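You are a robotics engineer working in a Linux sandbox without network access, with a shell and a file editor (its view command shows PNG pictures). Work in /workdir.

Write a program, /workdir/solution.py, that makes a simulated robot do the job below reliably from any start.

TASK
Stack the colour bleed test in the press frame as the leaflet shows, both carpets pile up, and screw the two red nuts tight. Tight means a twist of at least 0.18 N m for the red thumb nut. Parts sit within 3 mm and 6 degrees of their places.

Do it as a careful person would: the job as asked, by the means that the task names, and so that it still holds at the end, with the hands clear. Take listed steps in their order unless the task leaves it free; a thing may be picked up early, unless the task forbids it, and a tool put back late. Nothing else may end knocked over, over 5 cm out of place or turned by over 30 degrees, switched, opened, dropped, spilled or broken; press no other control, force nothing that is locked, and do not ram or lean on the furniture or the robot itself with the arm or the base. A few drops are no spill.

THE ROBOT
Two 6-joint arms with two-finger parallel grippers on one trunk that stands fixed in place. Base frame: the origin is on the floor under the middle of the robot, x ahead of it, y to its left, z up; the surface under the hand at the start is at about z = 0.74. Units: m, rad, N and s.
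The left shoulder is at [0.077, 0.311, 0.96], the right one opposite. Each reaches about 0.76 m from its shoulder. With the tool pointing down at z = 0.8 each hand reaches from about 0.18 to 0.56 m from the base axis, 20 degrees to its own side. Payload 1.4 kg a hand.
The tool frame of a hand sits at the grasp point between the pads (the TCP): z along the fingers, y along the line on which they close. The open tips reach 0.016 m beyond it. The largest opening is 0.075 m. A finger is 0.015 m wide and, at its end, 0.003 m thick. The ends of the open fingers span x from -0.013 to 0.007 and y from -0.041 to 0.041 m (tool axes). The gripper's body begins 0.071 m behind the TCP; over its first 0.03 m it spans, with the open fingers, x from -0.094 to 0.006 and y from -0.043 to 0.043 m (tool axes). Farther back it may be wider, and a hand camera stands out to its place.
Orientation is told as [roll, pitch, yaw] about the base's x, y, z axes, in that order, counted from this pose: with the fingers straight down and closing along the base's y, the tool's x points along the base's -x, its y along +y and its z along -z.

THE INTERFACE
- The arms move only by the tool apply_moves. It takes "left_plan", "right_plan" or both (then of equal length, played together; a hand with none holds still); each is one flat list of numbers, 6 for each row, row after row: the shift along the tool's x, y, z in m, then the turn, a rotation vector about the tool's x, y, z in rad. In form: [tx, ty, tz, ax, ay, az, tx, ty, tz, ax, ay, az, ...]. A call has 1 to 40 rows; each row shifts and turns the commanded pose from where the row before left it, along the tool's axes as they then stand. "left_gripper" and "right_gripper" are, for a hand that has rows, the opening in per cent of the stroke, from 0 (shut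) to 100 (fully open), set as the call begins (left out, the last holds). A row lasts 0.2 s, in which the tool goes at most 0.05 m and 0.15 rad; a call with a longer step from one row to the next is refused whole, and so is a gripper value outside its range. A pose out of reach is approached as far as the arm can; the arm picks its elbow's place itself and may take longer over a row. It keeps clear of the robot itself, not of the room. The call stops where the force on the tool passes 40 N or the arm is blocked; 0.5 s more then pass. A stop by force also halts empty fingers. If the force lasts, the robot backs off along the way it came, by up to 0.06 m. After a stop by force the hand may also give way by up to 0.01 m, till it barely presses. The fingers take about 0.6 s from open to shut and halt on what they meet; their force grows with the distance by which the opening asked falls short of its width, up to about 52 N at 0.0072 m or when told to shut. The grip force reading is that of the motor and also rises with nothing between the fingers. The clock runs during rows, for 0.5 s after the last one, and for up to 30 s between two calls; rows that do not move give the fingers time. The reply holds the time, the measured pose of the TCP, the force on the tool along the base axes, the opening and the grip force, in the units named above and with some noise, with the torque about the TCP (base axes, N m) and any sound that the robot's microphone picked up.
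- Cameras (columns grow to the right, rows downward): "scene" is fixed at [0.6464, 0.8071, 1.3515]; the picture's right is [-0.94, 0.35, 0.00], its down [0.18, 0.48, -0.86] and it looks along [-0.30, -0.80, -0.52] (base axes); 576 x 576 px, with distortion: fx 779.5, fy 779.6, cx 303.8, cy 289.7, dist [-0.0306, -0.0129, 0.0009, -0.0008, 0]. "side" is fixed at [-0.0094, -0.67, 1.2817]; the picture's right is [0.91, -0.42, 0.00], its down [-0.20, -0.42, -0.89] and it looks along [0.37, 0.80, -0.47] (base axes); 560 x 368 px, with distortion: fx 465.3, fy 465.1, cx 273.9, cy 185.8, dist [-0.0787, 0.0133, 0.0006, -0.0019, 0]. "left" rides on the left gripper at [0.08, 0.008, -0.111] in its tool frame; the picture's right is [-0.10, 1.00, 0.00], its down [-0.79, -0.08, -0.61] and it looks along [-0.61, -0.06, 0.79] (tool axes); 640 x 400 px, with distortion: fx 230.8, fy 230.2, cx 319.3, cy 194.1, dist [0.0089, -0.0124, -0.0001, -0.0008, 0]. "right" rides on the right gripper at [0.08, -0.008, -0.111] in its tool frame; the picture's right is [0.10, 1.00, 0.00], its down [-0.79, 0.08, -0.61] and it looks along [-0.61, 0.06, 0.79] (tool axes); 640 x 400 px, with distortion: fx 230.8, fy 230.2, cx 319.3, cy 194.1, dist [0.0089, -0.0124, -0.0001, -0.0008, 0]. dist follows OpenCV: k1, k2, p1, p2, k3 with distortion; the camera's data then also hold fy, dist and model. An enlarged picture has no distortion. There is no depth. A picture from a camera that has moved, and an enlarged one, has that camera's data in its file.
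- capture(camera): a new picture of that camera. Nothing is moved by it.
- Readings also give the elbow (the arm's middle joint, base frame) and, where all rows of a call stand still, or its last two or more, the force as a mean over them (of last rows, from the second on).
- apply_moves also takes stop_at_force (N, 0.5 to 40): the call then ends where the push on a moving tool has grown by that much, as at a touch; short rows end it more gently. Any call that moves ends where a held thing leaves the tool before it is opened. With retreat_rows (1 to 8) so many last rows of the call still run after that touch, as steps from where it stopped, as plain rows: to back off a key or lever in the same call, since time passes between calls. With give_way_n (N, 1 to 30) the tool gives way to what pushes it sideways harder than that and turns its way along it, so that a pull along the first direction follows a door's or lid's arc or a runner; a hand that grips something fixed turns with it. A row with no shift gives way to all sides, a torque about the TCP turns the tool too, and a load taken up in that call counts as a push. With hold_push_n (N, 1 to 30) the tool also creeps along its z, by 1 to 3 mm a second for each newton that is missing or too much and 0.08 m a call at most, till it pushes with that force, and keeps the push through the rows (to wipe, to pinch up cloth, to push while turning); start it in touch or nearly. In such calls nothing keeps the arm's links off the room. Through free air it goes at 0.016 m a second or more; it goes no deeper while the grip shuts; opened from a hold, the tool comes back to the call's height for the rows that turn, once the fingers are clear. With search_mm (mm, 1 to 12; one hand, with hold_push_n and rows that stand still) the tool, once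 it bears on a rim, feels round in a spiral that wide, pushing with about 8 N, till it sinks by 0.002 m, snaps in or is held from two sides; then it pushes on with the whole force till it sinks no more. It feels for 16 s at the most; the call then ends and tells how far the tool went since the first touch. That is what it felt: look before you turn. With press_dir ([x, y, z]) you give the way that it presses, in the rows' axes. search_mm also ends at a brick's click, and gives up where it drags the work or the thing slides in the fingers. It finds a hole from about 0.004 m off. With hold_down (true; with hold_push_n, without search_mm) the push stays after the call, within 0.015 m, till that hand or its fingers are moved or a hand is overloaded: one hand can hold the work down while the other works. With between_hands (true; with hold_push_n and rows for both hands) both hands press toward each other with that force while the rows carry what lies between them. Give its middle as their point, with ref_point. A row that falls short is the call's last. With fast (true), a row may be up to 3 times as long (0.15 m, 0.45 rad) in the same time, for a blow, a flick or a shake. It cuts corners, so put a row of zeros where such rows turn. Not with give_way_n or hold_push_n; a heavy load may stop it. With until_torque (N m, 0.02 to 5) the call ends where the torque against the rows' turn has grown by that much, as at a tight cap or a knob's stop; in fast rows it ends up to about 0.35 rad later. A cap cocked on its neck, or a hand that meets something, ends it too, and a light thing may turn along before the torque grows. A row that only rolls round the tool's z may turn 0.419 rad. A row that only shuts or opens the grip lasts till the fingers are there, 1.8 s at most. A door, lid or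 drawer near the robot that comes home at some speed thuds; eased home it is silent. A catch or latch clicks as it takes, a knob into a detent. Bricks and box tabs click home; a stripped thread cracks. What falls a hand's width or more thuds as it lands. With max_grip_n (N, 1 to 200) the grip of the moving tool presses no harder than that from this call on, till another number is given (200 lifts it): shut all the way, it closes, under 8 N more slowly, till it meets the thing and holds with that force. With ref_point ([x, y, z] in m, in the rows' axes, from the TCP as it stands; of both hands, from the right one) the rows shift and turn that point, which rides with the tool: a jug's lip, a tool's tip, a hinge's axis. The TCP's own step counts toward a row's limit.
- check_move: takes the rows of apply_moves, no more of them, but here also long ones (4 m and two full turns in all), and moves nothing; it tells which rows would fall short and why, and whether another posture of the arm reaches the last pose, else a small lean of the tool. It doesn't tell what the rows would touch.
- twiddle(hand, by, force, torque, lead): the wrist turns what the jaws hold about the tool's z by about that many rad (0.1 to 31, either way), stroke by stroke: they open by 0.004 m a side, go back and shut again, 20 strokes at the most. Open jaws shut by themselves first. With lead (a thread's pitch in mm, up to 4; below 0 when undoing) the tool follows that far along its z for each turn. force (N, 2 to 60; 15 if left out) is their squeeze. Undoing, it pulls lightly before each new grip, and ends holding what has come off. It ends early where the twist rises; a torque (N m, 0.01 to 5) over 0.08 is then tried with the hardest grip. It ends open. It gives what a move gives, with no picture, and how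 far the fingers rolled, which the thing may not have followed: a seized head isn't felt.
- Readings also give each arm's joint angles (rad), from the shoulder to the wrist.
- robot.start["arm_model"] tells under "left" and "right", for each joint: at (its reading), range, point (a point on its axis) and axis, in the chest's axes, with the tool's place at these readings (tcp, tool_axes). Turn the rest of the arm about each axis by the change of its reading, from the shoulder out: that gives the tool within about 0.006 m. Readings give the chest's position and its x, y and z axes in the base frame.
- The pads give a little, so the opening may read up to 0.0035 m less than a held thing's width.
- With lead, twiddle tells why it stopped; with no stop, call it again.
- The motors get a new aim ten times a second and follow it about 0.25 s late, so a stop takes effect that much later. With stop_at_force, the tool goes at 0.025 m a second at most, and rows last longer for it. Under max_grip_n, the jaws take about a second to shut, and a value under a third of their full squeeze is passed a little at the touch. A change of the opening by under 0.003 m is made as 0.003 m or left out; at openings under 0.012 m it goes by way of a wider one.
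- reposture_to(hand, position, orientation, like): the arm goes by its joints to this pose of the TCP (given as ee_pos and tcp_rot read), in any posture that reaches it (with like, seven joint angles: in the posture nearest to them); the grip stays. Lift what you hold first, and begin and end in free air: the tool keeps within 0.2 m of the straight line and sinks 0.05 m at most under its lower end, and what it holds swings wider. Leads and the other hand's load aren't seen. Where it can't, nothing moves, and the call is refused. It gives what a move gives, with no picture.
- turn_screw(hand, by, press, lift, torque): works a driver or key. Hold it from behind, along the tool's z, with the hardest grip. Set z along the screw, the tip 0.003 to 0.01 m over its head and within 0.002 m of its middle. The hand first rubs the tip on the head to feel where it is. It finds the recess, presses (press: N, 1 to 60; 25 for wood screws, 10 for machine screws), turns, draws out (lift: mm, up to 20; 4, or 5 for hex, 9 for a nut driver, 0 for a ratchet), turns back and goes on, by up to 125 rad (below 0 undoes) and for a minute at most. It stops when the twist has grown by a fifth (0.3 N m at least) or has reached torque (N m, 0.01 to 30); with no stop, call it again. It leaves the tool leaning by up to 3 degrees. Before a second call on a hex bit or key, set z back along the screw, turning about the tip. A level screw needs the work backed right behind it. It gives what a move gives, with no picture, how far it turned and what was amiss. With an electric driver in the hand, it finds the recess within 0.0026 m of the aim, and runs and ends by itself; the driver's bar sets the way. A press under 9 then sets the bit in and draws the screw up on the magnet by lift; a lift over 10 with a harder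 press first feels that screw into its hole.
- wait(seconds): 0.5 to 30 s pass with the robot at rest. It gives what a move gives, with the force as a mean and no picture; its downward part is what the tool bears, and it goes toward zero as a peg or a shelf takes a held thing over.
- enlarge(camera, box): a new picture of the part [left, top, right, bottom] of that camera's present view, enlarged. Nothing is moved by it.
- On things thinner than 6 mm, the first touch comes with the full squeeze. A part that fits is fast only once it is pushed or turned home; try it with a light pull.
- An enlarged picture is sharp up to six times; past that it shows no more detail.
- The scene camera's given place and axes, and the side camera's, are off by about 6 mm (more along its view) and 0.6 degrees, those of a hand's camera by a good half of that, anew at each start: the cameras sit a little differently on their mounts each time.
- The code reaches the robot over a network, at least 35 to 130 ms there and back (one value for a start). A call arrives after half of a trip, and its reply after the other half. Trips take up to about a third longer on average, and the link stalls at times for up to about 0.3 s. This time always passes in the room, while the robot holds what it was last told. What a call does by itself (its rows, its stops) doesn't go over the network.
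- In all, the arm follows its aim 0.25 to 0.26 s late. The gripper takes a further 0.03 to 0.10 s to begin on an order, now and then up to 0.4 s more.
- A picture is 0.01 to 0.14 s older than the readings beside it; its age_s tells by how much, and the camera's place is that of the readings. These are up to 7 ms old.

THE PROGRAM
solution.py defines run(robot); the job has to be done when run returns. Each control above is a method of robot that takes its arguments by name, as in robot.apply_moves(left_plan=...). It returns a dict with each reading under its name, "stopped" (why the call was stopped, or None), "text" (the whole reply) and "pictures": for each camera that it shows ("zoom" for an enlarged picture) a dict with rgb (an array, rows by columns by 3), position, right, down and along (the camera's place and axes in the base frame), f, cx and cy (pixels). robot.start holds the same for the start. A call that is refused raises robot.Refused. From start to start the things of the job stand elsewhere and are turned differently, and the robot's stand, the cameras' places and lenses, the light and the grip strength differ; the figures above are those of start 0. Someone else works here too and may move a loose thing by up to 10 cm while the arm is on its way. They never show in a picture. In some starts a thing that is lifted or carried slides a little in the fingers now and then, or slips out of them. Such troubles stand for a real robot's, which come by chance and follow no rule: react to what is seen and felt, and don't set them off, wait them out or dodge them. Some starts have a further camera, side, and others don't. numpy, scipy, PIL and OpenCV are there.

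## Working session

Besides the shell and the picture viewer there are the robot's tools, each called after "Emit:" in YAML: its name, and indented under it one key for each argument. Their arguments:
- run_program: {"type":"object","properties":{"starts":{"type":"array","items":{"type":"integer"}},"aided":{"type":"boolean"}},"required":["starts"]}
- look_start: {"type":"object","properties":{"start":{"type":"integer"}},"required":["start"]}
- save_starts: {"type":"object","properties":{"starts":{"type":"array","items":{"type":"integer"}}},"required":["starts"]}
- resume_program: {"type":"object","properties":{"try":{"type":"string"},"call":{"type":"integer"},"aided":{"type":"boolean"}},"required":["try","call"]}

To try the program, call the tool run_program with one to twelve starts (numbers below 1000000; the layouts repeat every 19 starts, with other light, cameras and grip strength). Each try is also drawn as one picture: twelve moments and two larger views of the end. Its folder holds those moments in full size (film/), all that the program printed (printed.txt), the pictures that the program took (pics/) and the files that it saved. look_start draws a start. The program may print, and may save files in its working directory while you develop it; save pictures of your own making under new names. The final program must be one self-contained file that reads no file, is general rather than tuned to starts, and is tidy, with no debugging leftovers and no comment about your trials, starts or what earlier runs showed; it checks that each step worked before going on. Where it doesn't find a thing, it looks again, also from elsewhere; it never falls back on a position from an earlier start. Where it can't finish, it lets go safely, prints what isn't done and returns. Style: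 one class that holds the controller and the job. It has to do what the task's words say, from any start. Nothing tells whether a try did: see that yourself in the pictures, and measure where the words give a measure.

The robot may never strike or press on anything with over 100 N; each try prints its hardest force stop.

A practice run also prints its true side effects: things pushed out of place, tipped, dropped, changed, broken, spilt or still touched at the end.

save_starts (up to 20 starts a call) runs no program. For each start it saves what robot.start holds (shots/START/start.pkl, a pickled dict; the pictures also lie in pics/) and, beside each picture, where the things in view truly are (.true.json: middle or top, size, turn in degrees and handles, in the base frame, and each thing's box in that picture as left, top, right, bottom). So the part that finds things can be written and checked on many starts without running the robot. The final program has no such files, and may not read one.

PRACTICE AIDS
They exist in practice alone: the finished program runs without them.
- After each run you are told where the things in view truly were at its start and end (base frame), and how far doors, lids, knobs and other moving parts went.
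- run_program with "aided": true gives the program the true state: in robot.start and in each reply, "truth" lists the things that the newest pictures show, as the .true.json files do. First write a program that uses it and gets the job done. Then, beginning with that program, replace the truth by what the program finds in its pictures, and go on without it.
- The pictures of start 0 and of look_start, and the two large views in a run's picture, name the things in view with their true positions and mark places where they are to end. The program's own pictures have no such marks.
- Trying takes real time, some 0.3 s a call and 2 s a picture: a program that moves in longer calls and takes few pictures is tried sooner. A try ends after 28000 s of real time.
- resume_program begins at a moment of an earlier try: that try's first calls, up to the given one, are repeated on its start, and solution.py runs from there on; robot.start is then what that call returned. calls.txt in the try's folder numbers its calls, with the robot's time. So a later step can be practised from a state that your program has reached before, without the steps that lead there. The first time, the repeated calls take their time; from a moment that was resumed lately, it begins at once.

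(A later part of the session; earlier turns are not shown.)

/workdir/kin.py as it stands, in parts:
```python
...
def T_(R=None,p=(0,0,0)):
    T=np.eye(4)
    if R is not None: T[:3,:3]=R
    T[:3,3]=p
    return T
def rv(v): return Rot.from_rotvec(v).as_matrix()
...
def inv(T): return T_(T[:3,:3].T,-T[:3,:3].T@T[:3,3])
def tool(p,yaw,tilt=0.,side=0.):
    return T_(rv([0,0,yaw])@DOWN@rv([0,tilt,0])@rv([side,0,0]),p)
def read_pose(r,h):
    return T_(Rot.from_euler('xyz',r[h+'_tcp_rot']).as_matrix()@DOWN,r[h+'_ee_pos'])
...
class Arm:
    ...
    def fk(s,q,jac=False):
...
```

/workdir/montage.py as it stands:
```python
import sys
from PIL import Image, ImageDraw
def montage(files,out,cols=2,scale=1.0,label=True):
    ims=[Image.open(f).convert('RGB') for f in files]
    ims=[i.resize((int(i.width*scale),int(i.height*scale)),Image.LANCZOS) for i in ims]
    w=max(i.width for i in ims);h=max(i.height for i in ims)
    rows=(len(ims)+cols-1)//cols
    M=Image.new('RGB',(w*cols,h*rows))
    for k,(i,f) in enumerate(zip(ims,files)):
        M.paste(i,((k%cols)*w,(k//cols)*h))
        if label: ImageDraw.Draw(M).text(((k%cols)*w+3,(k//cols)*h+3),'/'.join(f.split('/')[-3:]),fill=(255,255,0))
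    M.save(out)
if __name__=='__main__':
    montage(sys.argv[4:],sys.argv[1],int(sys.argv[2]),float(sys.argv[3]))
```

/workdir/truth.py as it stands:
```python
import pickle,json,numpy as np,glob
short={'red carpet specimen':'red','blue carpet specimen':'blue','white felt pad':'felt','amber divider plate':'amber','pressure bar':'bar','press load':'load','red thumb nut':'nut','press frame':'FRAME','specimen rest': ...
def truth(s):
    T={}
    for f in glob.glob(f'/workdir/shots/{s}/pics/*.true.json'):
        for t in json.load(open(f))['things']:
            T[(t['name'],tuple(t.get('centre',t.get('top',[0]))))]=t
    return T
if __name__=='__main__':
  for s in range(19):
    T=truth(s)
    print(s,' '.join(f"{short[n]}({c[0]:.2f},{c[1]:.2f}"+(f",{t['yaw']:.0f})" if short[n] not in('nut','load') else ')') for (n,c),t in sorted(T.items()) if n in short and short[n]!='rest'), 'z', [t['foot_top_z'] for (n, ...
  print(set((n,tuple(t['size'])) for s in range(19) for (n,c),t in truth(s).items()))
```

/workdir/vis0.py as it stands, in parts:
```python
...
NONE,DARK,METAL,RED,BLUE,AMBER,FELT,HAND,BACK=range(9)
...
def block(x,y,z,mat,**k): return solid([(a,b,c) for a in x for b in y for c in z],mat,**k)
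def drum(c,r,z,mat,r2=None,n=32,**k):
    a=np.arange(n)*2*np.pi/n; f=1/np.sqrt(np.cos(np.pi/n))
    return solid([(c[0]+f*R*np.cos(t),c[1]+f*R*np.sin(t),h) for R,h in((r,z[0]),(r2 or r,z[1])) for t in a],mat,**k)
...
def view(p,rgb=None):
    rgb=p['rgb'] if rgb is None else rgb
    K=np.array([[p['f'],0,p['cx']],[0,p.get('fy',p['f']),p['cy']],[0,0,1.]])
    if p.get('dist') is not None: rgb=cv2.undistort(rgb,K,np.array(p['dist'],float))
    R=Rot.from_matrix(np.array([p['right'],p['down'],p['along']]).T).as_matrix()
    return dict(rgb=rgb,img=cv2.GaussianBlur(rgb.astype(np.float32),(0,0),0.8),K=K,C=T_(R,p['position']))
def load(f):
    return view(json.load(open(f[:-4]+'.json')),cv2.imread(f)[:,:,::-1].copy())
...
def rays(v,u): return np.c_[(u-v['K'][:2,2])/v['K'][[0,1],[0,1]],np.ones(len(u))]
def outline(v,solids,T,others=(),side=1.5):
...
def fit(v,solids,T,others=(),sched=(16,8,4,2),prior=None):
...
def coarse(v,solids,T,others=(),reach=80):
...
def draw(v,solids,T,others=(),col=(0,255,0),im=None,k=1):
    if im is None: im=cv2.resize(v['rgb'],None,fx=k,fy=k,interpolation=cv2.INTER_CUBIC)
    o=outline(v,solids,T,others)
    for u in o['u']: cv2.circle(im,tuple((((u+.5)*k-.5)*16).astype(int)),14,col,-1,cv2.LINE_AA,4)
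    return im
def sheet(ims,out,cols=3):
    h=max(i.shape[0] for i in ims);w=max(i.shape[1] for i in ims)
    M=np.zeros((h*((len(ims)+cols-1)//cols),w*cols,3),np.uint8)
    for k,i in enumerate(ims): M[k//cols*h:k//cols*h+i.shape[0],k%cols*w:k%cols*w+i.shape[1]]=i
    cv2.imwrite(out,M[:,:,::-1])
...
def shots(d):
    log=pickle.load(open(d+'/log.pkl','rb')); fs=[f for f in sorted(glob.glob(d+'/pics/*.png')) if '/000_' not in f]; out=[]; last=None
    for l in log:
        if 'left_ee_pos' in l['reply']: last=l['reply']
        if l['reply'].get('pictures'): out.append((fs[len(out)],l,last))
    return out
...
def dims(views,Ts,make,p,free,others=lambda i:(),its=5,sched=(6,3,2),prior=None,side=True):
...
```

```bash
cd /workdir; d=$(ls -d runs/* | tail -1); echo $d; grep -v '^view' $d/out.txt | cut -c1-150; ls $d/pics/*.png | wc -l; python3 montage.py view/a.png 4 0.75 $(ls $d/pics/*.png | tail -n +5 | head -7); python3 montage.py view/b.png 4 0.7 $(ls $d/pics/*.png | tail -n +12)
```

```text
runs/005_start0
v right t 1.5 dp [ 0.7 -0.3 -0.9] dr [-0.   0.3  0.3] dq [-4.  7. -5.  2. -4. -8.] F [1.2, 1.0, 0.9] None  0.83
g100 right t 3.3 dp [ 0.6 -0.3 -1. ] dr [-0.   0.3  0.3] dq [-4.  7. -3.  2. -4. -8.] F [2.3, 0.1, 0.4] None  0.75
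0.0752
g59 right t 5.5 dp [-0.5 -0.9 -1.5] dr [-0.2  0.3  0.3] dq [-1.  3.  4.  0.  0. -8.] F [2.1, 0.2, -0.2] None  1.06
0.044
g37 right t 7.6 dp [-0.5 -0.7 -1.5] dr [-0.1  0.3  0. ] dq [-3.  3.  2.  0. -2. -3.] F [0.4, 1.3, 0.0] None  1.0
0.028
g0 right t 9.8 dp [-0.3 -0.8 -1.2] dr [ 0.1  0.3 -0. ] dq [-4.  1.  4. -2. -4. -4.] F [1.5, 1.0, -0.1] None  1.05
0.0
 right t 12.1 dp [-0.2 -1.  -0.7] dr [ 0.   0.1 -0.1] dq [-4. -0.  4. -2. -2. -3.] F [0.6, 0.4, 0.7] None  1.14
[[-0.937   0.2994  0.1798  0.33  ]
 [ 0.3492  0.8032  0.4826 -0.05  ]
 [ 0.      0.515  -0.8571  0.9   ]
 [ 0.      0.      0.      1.    ]] (array([0.5022, 0.166 , 2.0988, 0.45  , 1.2276, 0.9341]), np.float64(1.866866557596761e-07))
side right t 14.4 dp [-0.2 -0.1  1.4] dr [-0.2 -0.2  0.3] dq [ 1. -4. -3.  6.  2. -5.] F [0.4, 0.7, 1.0] None  1.4
[[-0.2994 -0.937   0.1798  0.33  ]
 [-0.8032  0.3492  0.4826 -0.05  ]
 [-0.515   0.     -0.8571  0.9   ]
 [ 0.      0.      0.      1.    ]] (array([ 0.6809,  0.139 ,  2.0395,  0.4856,  1.3059, -0.4682]), np.float64(6.433191847049915e-07))
side right t 18.5 dp [ 0.  -0.2 -1. ] dr [-0.1  0.3 -0.5] dq [ 0.  4. -3.  1.  1.  7.] F [1.6, 1.5, 0.4] None  2.14
park right t 43.3 dp [-0.7  1.9 -3.4] dr [0.1 0.2 0.3] dq [  6.   2.  12. -10.   0.   1.] F [0.2, 0.9, -0.2] None  2.05
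29
```

View /workdir/view/a.png

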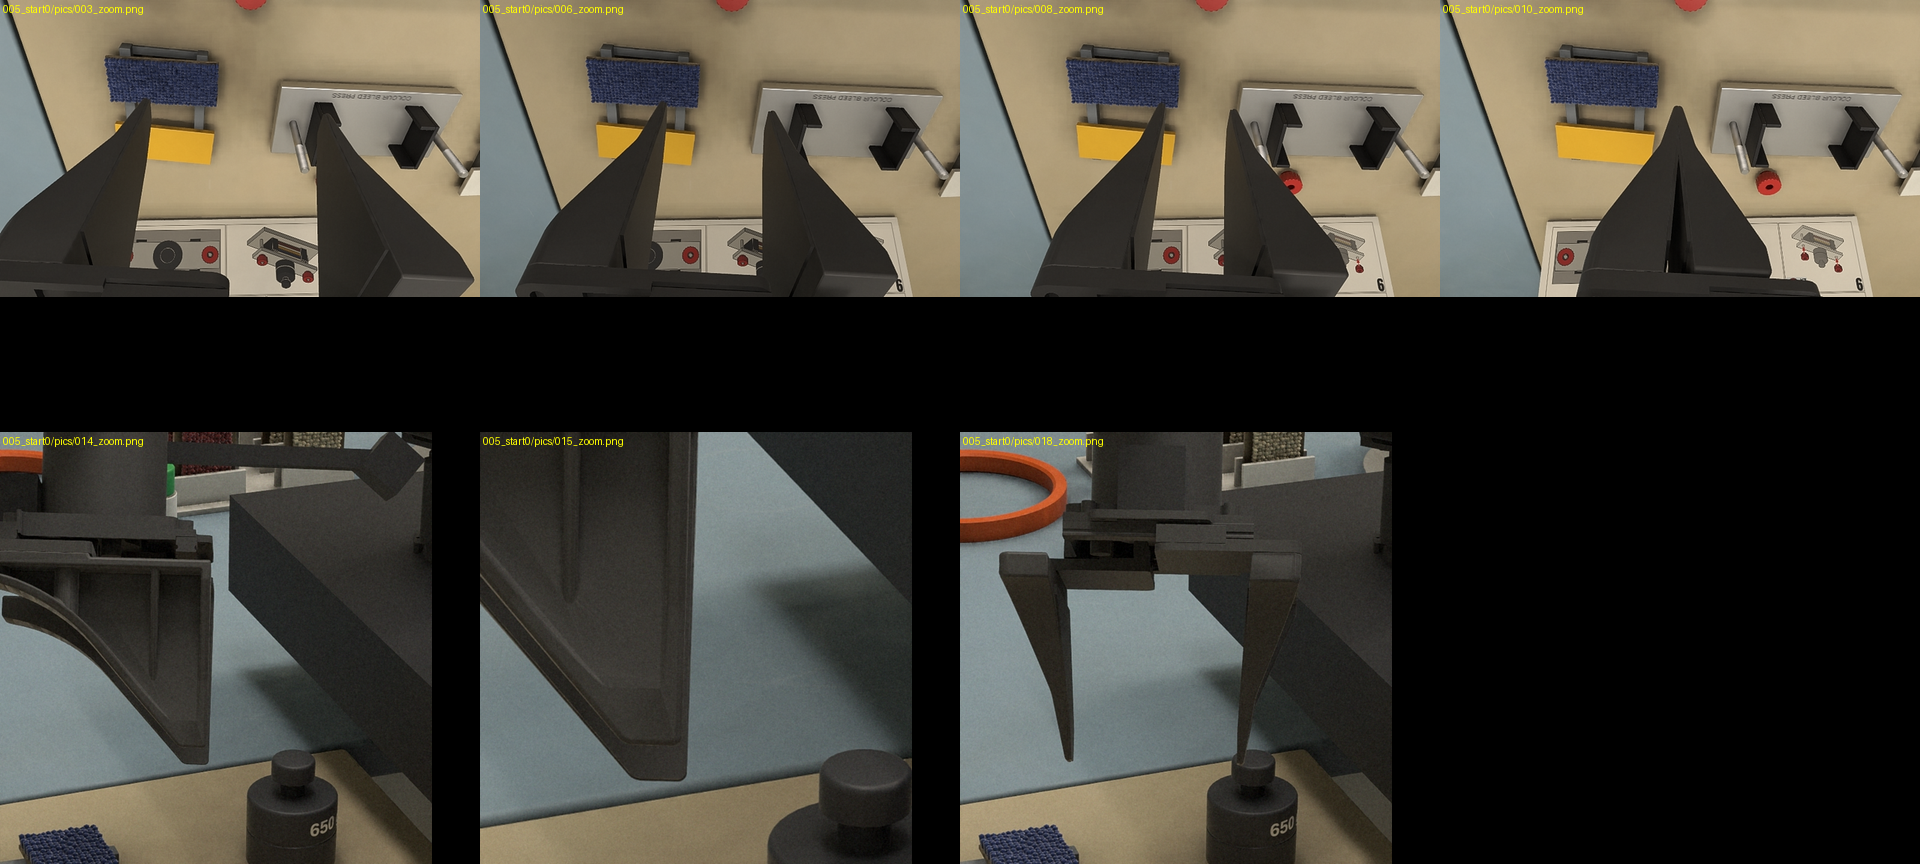

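View /workdir/view/b.png

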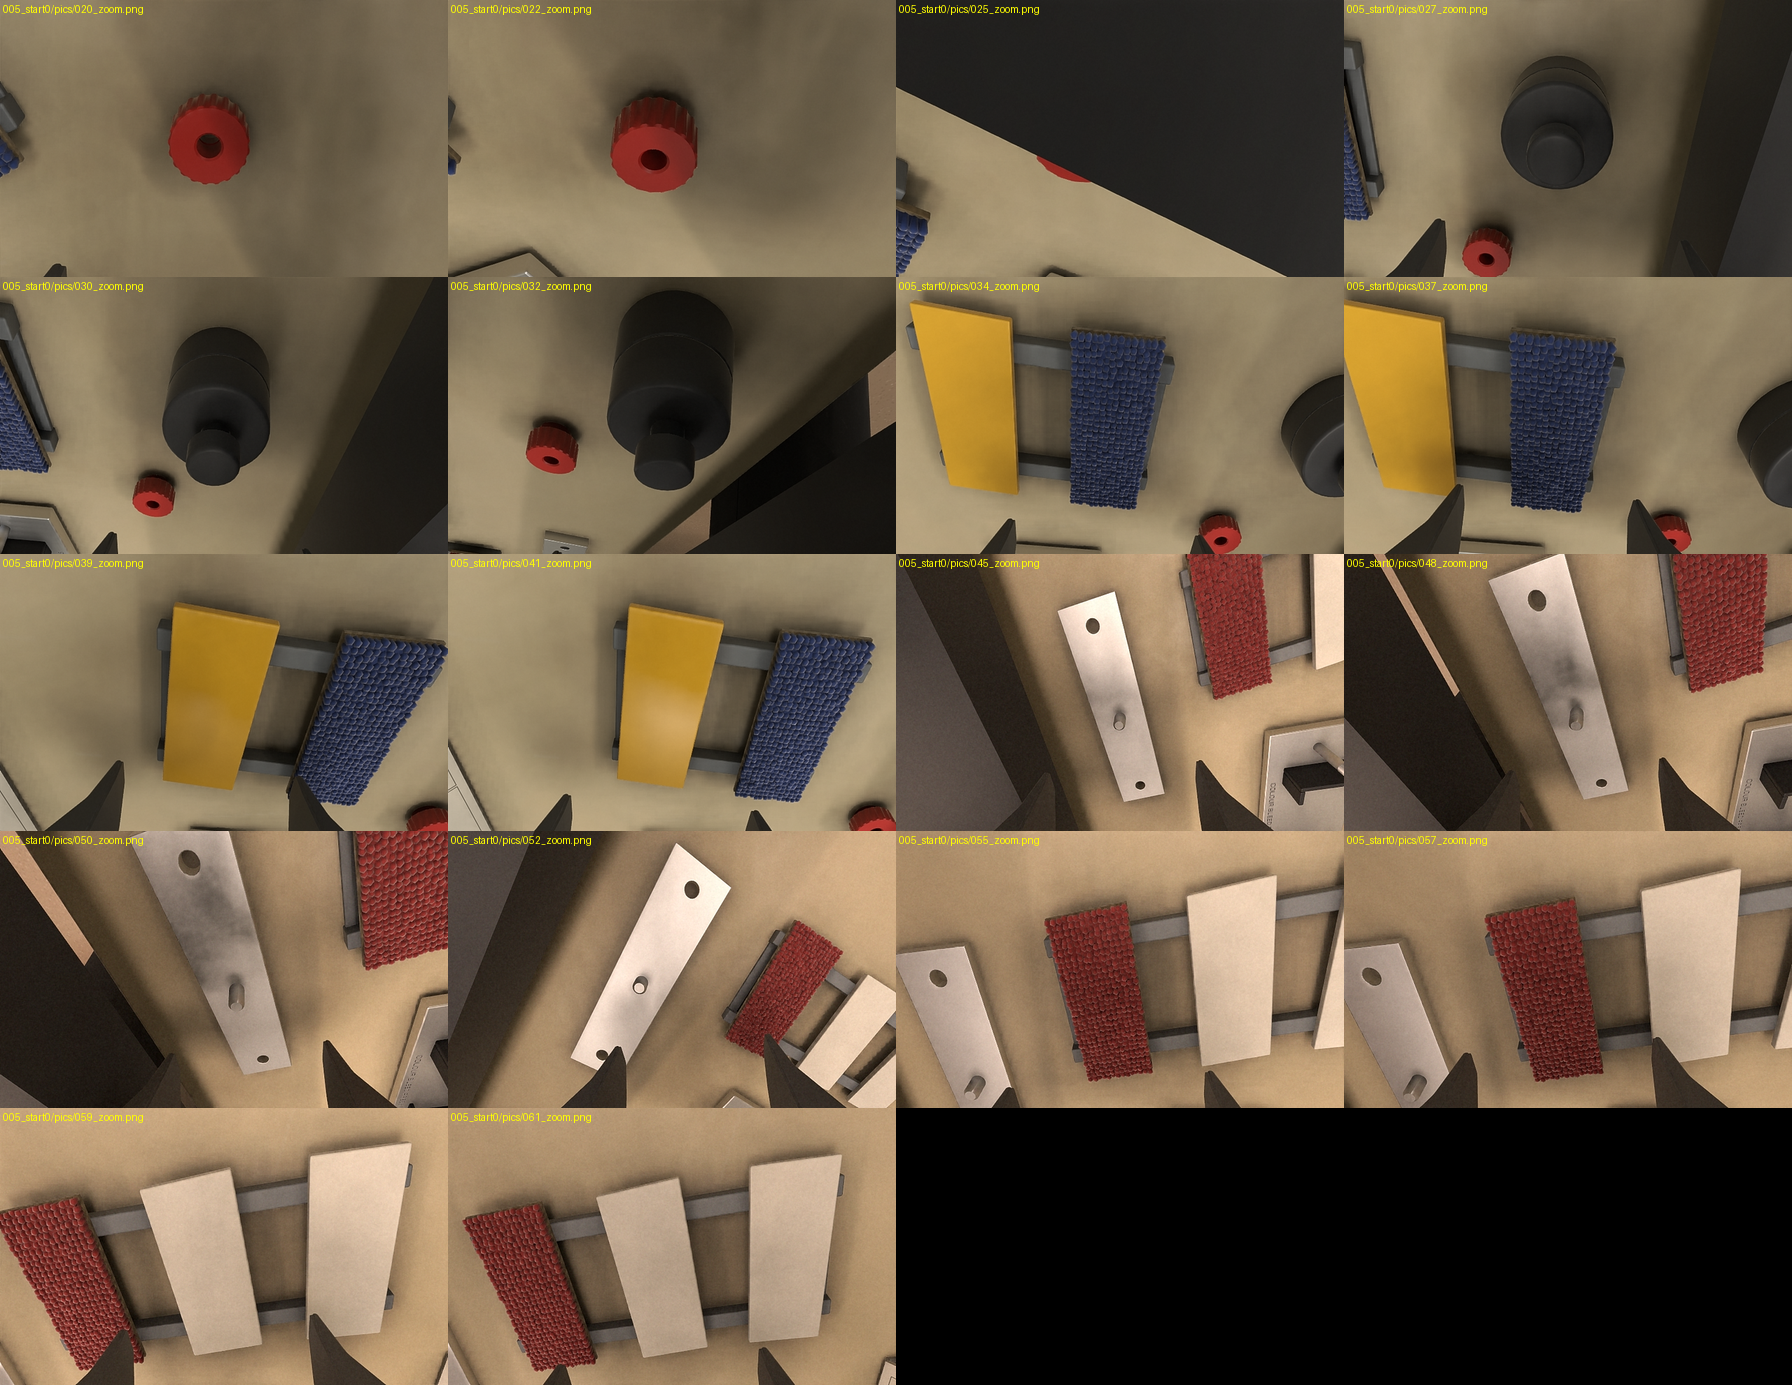

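```bash
cd /workdir; cat > t4.py <<'EOF'
from vis0 import *
d='runs/005_start0'
sh=shots(d)
ims=[]
for f,l,r in sh[4:7]:
    v=load(f); T=inv(v['C'])@read_pose(r,'right'); print(f,v['K'][0,0],T[:3,3], 'mm/px',T[2,3]/v['K'][0,0]*1e3)
    im=v['rgb'].copy(); im=(255*(im/255.)**.6).astype(np.uint8)
    s=(T[2,3]-(0.04 if len(ims)<2 else 0))/v['K'][0,0]*1e3
    tip=[(278,443),(275,464),(149,440)][len(ims)]
    st=10 if len(ims)!=1 else 5
    for k in range(-15,16):
        X=int(round(tip[0]+k*st/s));Y=int(round(tip[1]+k*st/s))
        cv2.line(im,(X,0),(X,576),(255,255,0) if k else (255,0,0),1);cv2.line(im,(0,Y),(576,Y),(255,255,0) if k else (255,0,0),1)
    ims.append(cv2.addWeighted(im,.5,(255*(v['rgb']/255.)**.6).astype(np.uint8),.5,0))
sheet(ims,'view/a.png',3)
# slab corners by triangulation on the plane
ims=[]
for s in (1,6,14):
    st=pickle.load(open(f'shots/{s}/start.pkl','rb')); v=view(st['pictures']['scene'])
    S=[block((-.09,.14),(-.40,.40),(.83,.893),DARK,step=.01)]
    ims.append(draw(v,S,inv(v['C'])))
sheet(ims,'view/b.png',3)
EOF
python3 t4.py
```

```text
runs/005_start0/pics/014_zoom.png 2986.7 [-0.0027 -0.0848  1.0151] mm/px 0.33987199665106227
runs/005_start0/pics/015_zoom.png 6312.5 [-0.0027 -0.0848  1.0151] mm/px 0.16080723839964
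runs/005_start0/pics/018_zoom.png 2986.7 [-0.0029 -0.0828  1.0164] mm/px 0.3402926878793999
```

View /workdir/view/a.png

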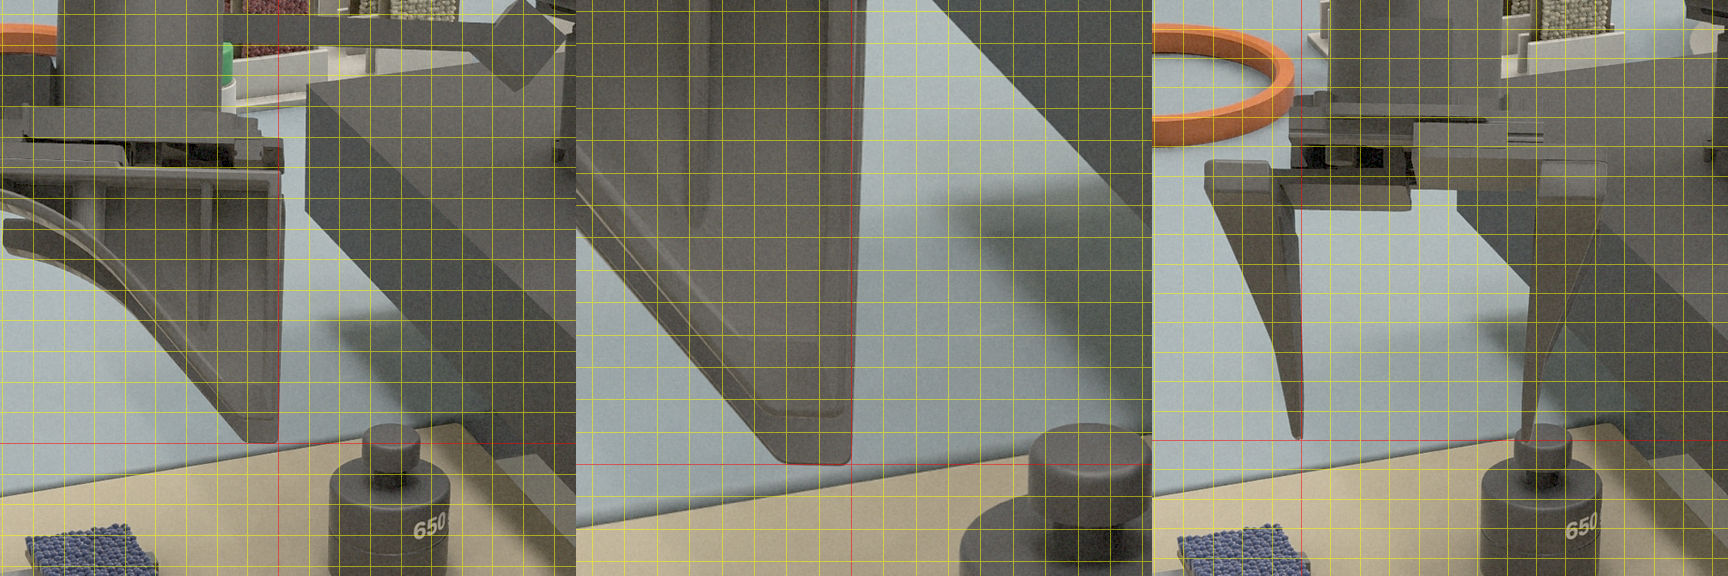

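View /workdir/view/b.png

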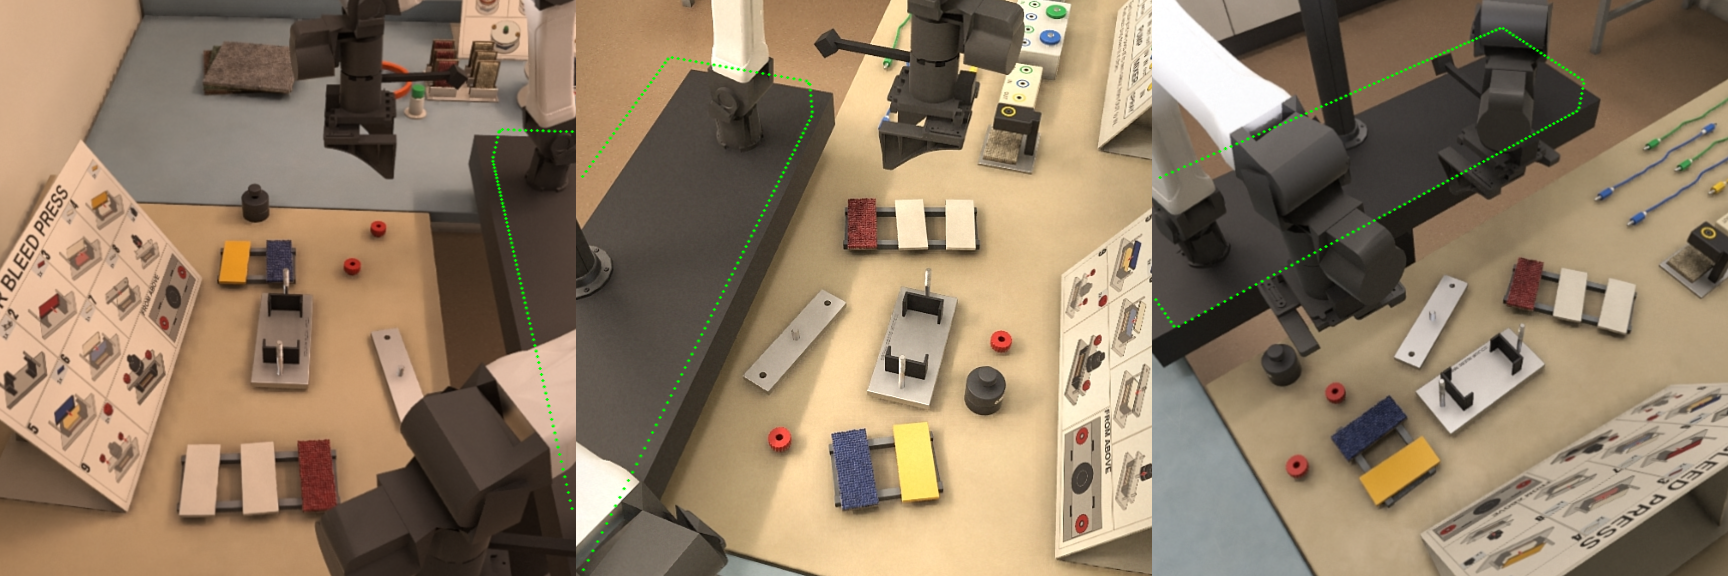

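```bash
cd /workdir; cat >> vis0.py <<'EOF'
def nutm(p): return [drum((0,0),p['r'],(p['b'],.02),RED,n=40),drum((0,0),p['rb'],(0,p['b']),RED,weight=.3),drum((0,0),p['h'],(.0199,.02005),DARK)]
def loadm(p): return [drum((0,0),.025,(0,p['bh']),DARK,n=48),drum((0,0),p['nr'],(p['bh'],p['kz']),DARK),drum((0,0),p['kr'],(p['kz'],p['top']),DARK)]
def barm(p): return [block((-p['bx'],p['bx']),(-.0875,.0875),(0,p['t']),METAL,top=True,step=.004),drum((0,0),p['pr'],(p['t'],p['ph']),METAL)]+[drum((0,s*p['hy']),p['hr'],(p['t']-.0001,p['t']+.00005),BACK,top=True) for s in(1,-1)]
EOF
cat > t5.py <<'EOF'
from vis0 import *
def tri(obs):
    A=0;b=0
    for s,u in obs:
        v=view(pickle.load(open(f'shots/{s}/start.pkl','rb'))['pictures']['scene']); d=v['C'][:3,:3]@rays(v,np.array([u]))[0]; d/=np.linalg.norm(d); M=np.eye(3)-np.outer(d,d); A=A+M; b=b+M@v['C'][:3,3]
    return np.linalg.solve(A,b)
print(tri([(6,(258,93)),(14,(447,98))]),tri([(6,(258,125)),(14,(441,125))]))
sh=shots('runs/005_start0'); ims=[]
extra={'nut':['runs/001_start0/pics/007_zoom.png'],'load':['runs/005_start0/pics/014_zoom.png','runs/001_start0/pics/007_zoom.png'],'bar':['runs/001_start0/pics/008_zoom.png']}
for name,make,p,free,F in[('nut',nutm,dict(r=.0138,b=.007,rb=.009,h=.004),['b','rb','h'],T_(None,[.258,-.101,.74])),('load',loadm,dict(bh=.04,nr=.008,kz=.05,kr=.012,top=.0615),['bh','nr','kz','kr'],T_(None,[.219,-.186,.74])),('bar',barm,dict(bx=.0215,t=.01,pr=.004,ph=.028,hy=.0725,hr=.005),['bx','pr','ph','hy','hr'],T_(rv([0,0,.07]),[.217,.152,.74]))]:
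    fs=[f for f,l,r in sh if l['tag']==name and '025' not in f]+extra[name]
    V=[load(f) for f in fs]; S=make(p); Ts=[]
    pr=np.diag(1/np.array([.02]*3+[.03]*3)**2)
    for v in V:
        T0=inv(v['C'])@F; T=coarse(v,S,T0,reach=120)
        if name!='bar': T[:3,:3]=T0[:3,:3]
        Ts.append(fit(v,S,T,prior=pr)[0])
    p=dims(V,Ts,make,p,free,its=5,prior=pr*10)
    for v,T in list(zip(V,Ts))[-3:]:
        im=draw(v,make(p),T,k=2); u=outline(v,make(p),T)['u'].mean(0).astype(int)*2; y=max(0,u[1]-220);x=max(0,u[0]-220); ims.append(im[y:y+440,x:x+440])
sheet(ims,'view/a.png',5)
EOF
rm view/a.png; python3 t5.py
```

```text
[0.1759 0.4077 0.8726] [0.1704 0.4148 0.8044]
0.686 {'b': 6.43, 'rb': 10.01, 'h': 4.34}
0.71 {'b': 6.4, 'rb': 10.46, 'h': 4.37}
0.73 {'b': 6.89, 'rb': 10.83, 'h': 4.34}
0.743 {'b': 7.2, 'rb': 10.75, 'h': 4.23}
0.757 {'b': 7.43, 'rb': 10.69, 'h': 4.21}
0.862 {'bh': 40.04, 'nr': 8.0, 'kz': 50.0, 'kr': 11.97}
0.862 {'bh': 39.98, 'nr': 8.0, 'kz': 50.0, 'kr': 11.95}
0.862 {'bh': 39.91, 'nr': 8.0, 'kz': 50.0, 'kr': 11.93}
0.863 {'bh': 39.83, 'nr': 8.0, 'kz': 50.01, 'kr': 11.88}
0.863 {'bh': 39.81, 'nr': 8.0, 'kz': 50.01, 'kr': 11.87}
0.786 {'bx': 21.53, 'pr': 4.16, 'ph': 28.76, 'hy': 71.81, 'hr': 4.9}
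0.813 {'bx': 21.51, 'pr': 4.38, 'ph': 29.1, 'hy': 71.79, 'hr': 4.91}
0.823 {'bx': 21.48, 'pr': 4.59, 'ph': 29.45, 'hy': 71.82, 'hr': 4.92}
0.83 {'bx': 21.47, 'pr': 4.83, 'ph': 29.73, 'hy': 71.82, 'hr': 4.92}
0.831 {'bx': 21.48, 'pr': 4.89, 'ph': 29.86, 'hy': 71.83, 'hr': 4.93}
```

View /workdir/view/a.png

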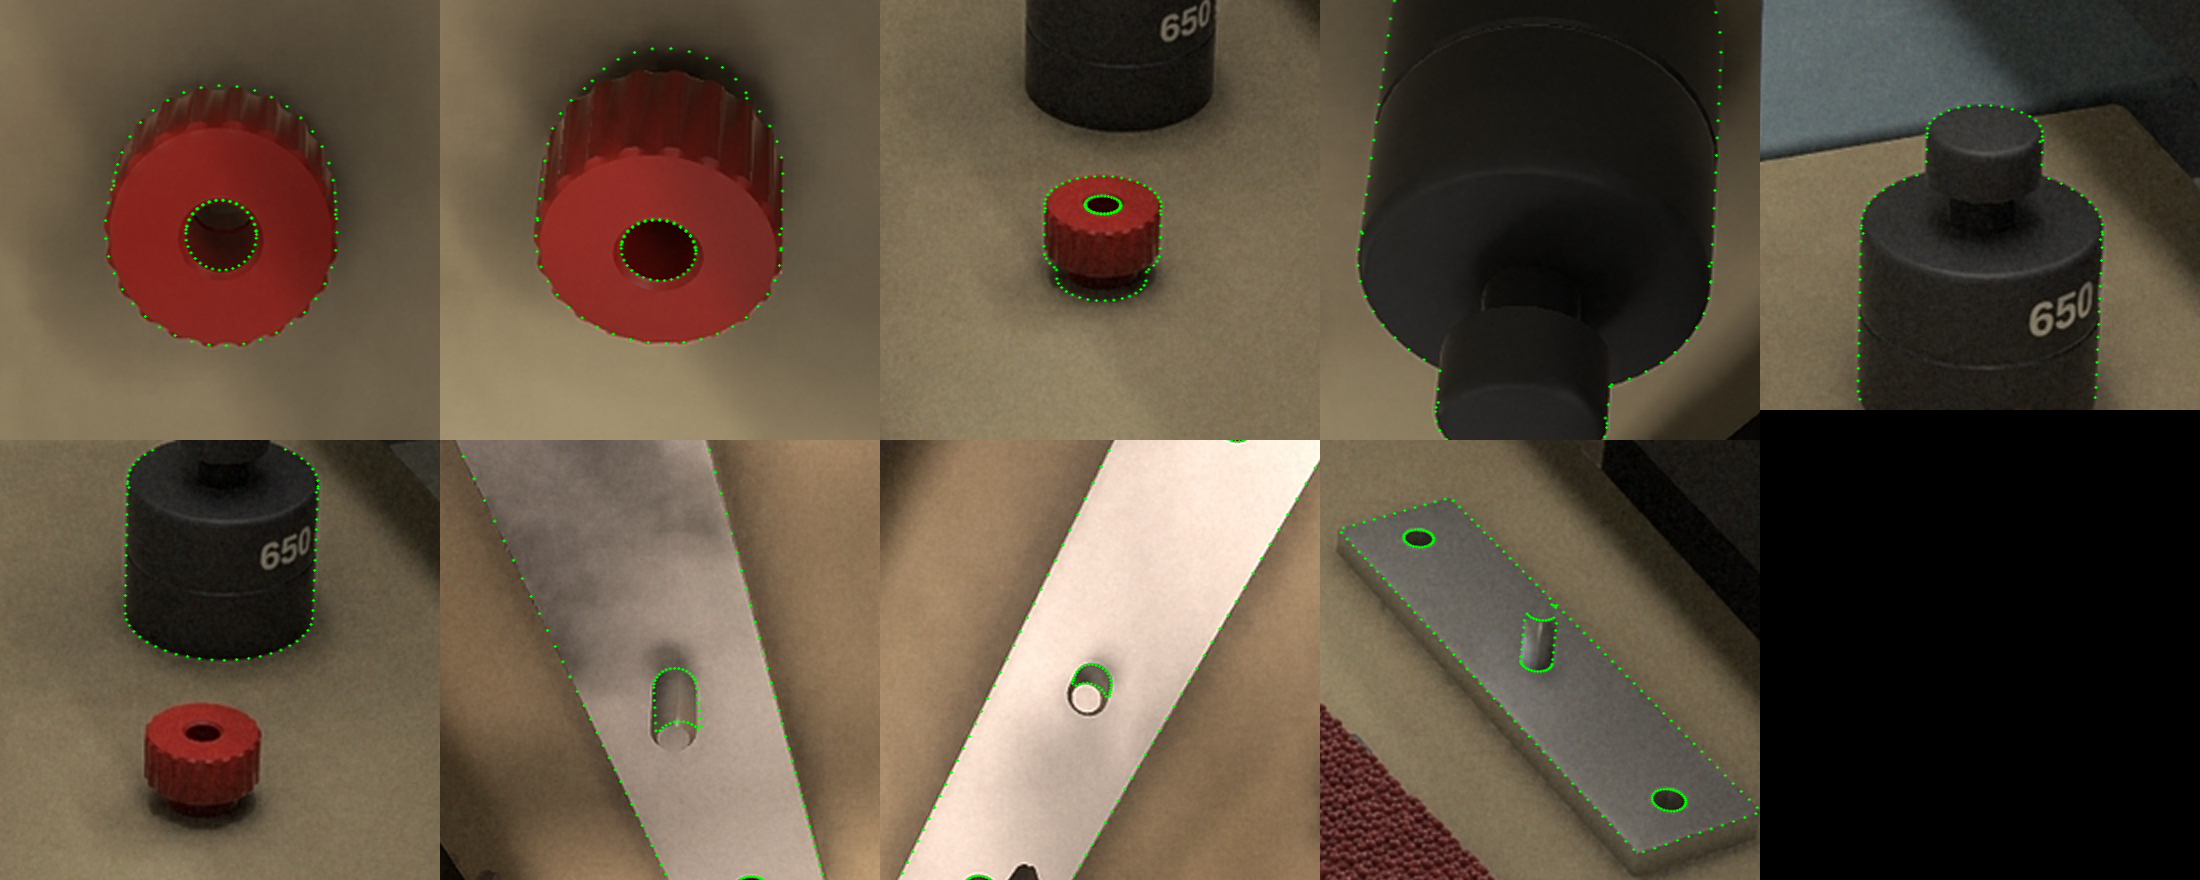

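```bash
cd /workdir
cat > t6.py <<'EOF'
from kin import *
import pickle,truth
def ik(T,side):
    p=T[...,:3,3];x=T[...,:3,0];z=T[...,:3,2]
    W=p-.166*z-.044*x-[.06,.3*side,.96]
    a=np.arctan2(W[...,1],W[...,0]); r=np.stack([np.cos(a),np.sin(a),0*a],-1); n=np.stack([-np.sin(a),np.cos(a),0*a],-1)
    zr=(z*r).sum(-1); pit=np.arctan2(zr,z[...,2])%(2*np.pi)
    u=np.hypot(W[...,0],W[...,1])-.02-.074*np.sin(pit); w=W[...,2]-.074*np.cos(pit)
    l1,l2=.264,np.hypot(.245,.06); c=(u*u+w*w-l1*l1-l2*l2)/(2*l1*l2); e=np.arccos(np.clip(c,-1,1))
    q2=np.arctan2(u,w)-np.arctan2(l2*np.sin(e),l1+l2*np.cos(e)); q3=e+np.arctan2(.06,.245); q4=pit-q2-q3
    a5=np.cross(z,n); a5/=np.linalg.norm(a5,axis=-1,keepdims=True)
    q6=np.arctan2((np.cross(x,a5)*z).sum(-1),(x*a5).sum(-1))
    return np.stack([-side*a,q2,q3,q4,np.pi/2+np.arcsin((z*n).sum(-1)),q6],-1)
a=Arm(pickle.load(open('shots/0/start.pkl','rb')),'right');q=np.array([.5,.7,1,.9,1.3,.6]);print(ik(a.fk(q),-1))
a=Arm(pickle.load(open('shots/0/start.pkl','rb')),'left');print(ik(a.fk(q),1))
def ok(p,yaw,tilt,roll,side,up):
    for dz in(0,up):
        q=ik(tool(np.array(p)+[0,0,dz],yaw,-tilt,roll),side)
        if q[2]<.48 or abs(q[3])>1.47 or abs(q[5])>1.97: return False
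    return True
for s in range(19):
    T=truth.truth(s); F=[c for n,c in T if n=='press frame'][0]; out=[]
    for (n,c),t in sorted(T.items()):
        k=truth.short.get(n)
        if k not in('red','blue','felt','amber','bar'): continue
        best=None
        for roll in(0,4,-4,8,-8,12,-12,16,-16):
          for tilt in range(10,50,5):
            for side in(1,-1):
              for f1 in(0,np.pi):
                if not ok([c[0],c[1],c[2]+.014],np.radians(t['yaw'])+f1,np.radians(tilt),np.radians(roll),side,.05): continue
                for f2 in(-np.pi/2,np.pi/2):
                    if ok([F[0],F[1],.78],f2,np.radians(tilt),0,side,.075) and best is None: best=(k,'LR'[side<0],tilt,roll)
        out.append(best or (k,None))
    print(s,' '.join('%s:%s'%(b[0],','.join(map(str,b[1:]))) for b in out))
EOF
python3 t6.py; grep '^view left' runs/005_start0/out.txt | head -4 | cut -c1-150
```

```text
[0.49997864 0.70050957 0.99972784 0.89966264 1.84155949 2.54163748]
[ 0.50040282  0.70069808  0.99958357  0.89952088  1.30020201 -2.5412365 ]
0 amber:R,10,0 blue:R,10,0 bar:L,10,0 red:L,10,0 felt:L,10,0 felt:L,10,0
1 amber:None blue:None bar:None red:None felt:None felt:None
2 amber:R,10,0 blue:R,10,0 bar:R,10,0 red:None felt:None felt:None
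3 amber:R,10,0 blue:R,10,0 bar:R,15,0 red:None felt:None felt:None
4 amber:R,10,0 blue:R,10,0 bar:L,10,0 red:L,10,0 felt:L,10,0 felt:L,10,0
5 amber:R,10,0 blue:R,10,0 bar:L,10,0 red:L,10,0 felt:L,10,0 felt:L,10,0
6 amber:R,10,0 blue:R,10,0 bar:L,10,0 red:L,10,0 felt:L,10,0 felt:L,10,0
7 amber:None blue:None bar:None red:None felt:None felt:None
8 amber:None blue:None bar:None red:None felt:None felt:None
9 amber:R,10,0 blue:R,10,0 bar:L,10,0 red:L,10,0 felt:L,10,0 felt:L,10,0
10 amber:R,10,0 blue:R,10,0 bar:L,10,0 red:L,10,0 felt:L,10,0 felt:L,10,0
11 amber:R,10,0 blue:R,10,0 bar:L,10,0 red:L,10,0 felt:L,10,0 felt:L,10,0
12 amber:R,10,0 blue:R,10,0 bar:L,10,0 red:L,10,0 felt:L,10,0 felt:L,10,0
13 amber:None blue:None bar:None red:None felt:None felt:None
14 amber:R,10,0 blue:R,10,0 bar:R,10,0 red:R,10,0 felt:R,15,8 felt:None
15 amber:None blue:None bar:None red:None felt:None felt:None
16 amber:R,10,0 blue:R,10,0 bar:R,10,0 red:L,10,0 felt:L,10,0 felt:L,10,0
17 amber:R,10,0 blue:R,10,0 bar:L,10,0 red:L,10,0 felt:L,10,0 felt:L,10,0
18 amber:R,10,0 blue:R,10,0 bar:L,10,0 red:L,10,0 felt:L,10,0 felt:L,10,0
view left t 47.1 dp [-1.3  1.2 -0.2] dr [0.2 0.2 0.4] dq [-0. -1.  2.  4.  0.  7.] F [-1.1, -0.2, 0.2] None  2.7
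view left t 48.7 dp [ 0.4 -0.5  1.1] dr [ 0.3 -0.  -0. ] dq [ 4.  4. -7.  6.  6.  4.] F [-1.8, 0.0, -1.0] None  0.88
view left t 50.0 dp [0.4 0.1 9.8] dr [7.5 0.1 0.3] dq [ 86.  38. -99. 126. 118.  68.] F [1.2, -2.9, -0.4] None  0.68
view left t 53.0 dp [-1.2 -2.8 10. ] dr [ 6.9  0.1 -0.3] dq [ 64.  56. -96. 120.  89.  62.] F [-1.2, 0.4, 0.5] None  1.65
```

```bash
cd /workdir; python3 - <<'EOF'
import pickle
log=pickle.load(open('runs/005_start0/log.pkl','rb'))
for l in log:
    r=l['reply']
    if r.get('t') in(50.0,53.0): print([x for x in r['text'].split('\n') if not x.startswith(('right','chest'))],r['stopped'])
s=open('t6.py').read()
s=s.replace("a5=np.cross(z,n)","a5=np.cross(n,z)").replace("np.pi/2+np.arcsin","np.pi/2+side*np.arcsin").replace("(x*a5).sum(-1))\n","(x*a5).sum(-1))*side\n")
open('t6.py','w').write(s)
EOF
python3 t6.py
```

```text
['t: 50.0', 'left_ee_pos: [0.2174, 0.1521, 0.8298]', 'left_tcp_rot: [-0.002, -0.305, -1.564]', 'left_force: [1.2, -2.9, -0.4]', 'left_moment: [0.05, 0.04, 0.02]', 'left_gripper_width: 0.0752', 'left_grasp_force: 0.0', 'left_joint angles: [0.728, -0.108, 0.0, 2.548, 0.494, 1.344, -0.813]', 'left_elbow: [0.054, 0.3061, 1.2221]', "left hand out of reach, approached as far as the arm can: row 3 (row 3: the arm would meet the robot's body; short by 0.007 m and 0.087 rad)", "left joints allow a turn about the tool's z of: [0.0, -2.967]"] None
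['t: 53.0', 'left_ee_pos: [0.2458, 0.1492, 0.85]', 'left_tcp_rot: [0.092, 0.079, -0.7]', 'left_force: [-1.2, 0.4, 0.5]', 'left_mean force: [-1.88, 1.07, -0.35]', 'left_moment: [-0.02, -0.01, -0.04]', 'left_gripper_width: 0.0752', 'left_grasp_force: 0.0', 'left_joint angles: [0.738, 0.253, 0.0, 2.1, 0.869, 1.66, 0.038]', 'left_elbow: [0.1239, 0.242, 1.2161]', "left joints allow a turn about the tool's z of: [2.094, -2.094]"] None
[0.49997864 0.70050957 0.99972784 0.89966264 1.30003316 0.59995517]
[0.50040282 0.70069808 0.99958357 0.89952088 1.30020201 0.60035616]
0 amber:R,10,0 blue:R,10,0 bar:L,10,0 red:L,10,0 felt:L,10,0 felt:L,10,0
1 amber:R,25,0 blue:R,10,0 bar:R,10,0 red:L,20,0 felt:L,20,0 felt:L,20,0
2 amber:R,10,0 blue:R,10,0 bar:R,10,0 red:L,30,0 felt:L,30,0 felt:L,45,-8
3 amber:R,10,0 blue:R,10,0 bar:R,15,0 red:L,20,0 felt:L,20,0 felt:L,20,0
4 amber:R,10,0 blue:R,10,0 bar:L,10,0 red:L,10,0 felt:L,10,0 felt:L,10,0
5 amber:R,10,0 blue:R,10,0 bar:L,10,0 red:L,10,0 felt:L,10,0 felt:L,10,0
6 amber:R,10,0 blue:L,10,0 bar:L,10,0 red:L,10,0 felt:L,10,0 felt:L,10,0
7 amber:R,35,0 blue:R,20,0 bar:L,10,0 red:L,10,0 felt:L,10,0 felt:L,10,0
8 amber:R,20,0 blue:R,20,0 bar:L,10,0 red:L,10,0 felt:L,10,0 felt:L,10,0
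9 amber:R,10,0 blue:R,10,0 bar:L,10,0 red:L,10,0 felt:L,10,0 felt:L,10,0
10 amber:R,10,0 blue:R,10,0 bar:L,10,0 red:L,10,0 felt:L,10,0 felt:L,10,0
11 amber:R,10,0 blue:R,10,0 bar:L,10,0 red:L,10,0 felt:L,10,0 felt:L,10,0
12 amber:R,10,0 blue:R,10,0 bar:L,10,0 red:L,10,0 felt:L,10,0 felt:L,10,0
13 amber:R,10,0 blue:R,10,0 bar:R,10,0 red:L,20,0 felt:L,20,0 felt:L,20,0
14 amber:R,10,0 blue:R,10,0 bar:R,10,0 red:R,10,0 felt:L,20,0 felt:L,20,0
15 amber:R,30,0 blue:R,30,0 bar:R,30,0 red:L,40,0 felt:L,40,0 felt:L,40,0
16 amber:R,10,0 blue:R,10,0 bar:R,10,0 red:L,10,0 felt:L,10,0 felt:L,10,0
17 amber:R,10,0 blue:R,10,0 bar:L,10,0 red:L,10,0 felt:L,10,0 felt:L,10,0
18 amber:R,10,0 blue:R,10,0 bar:L,10,0 red:L,10,0 felt:L,10,0 felt:L,10,0
```

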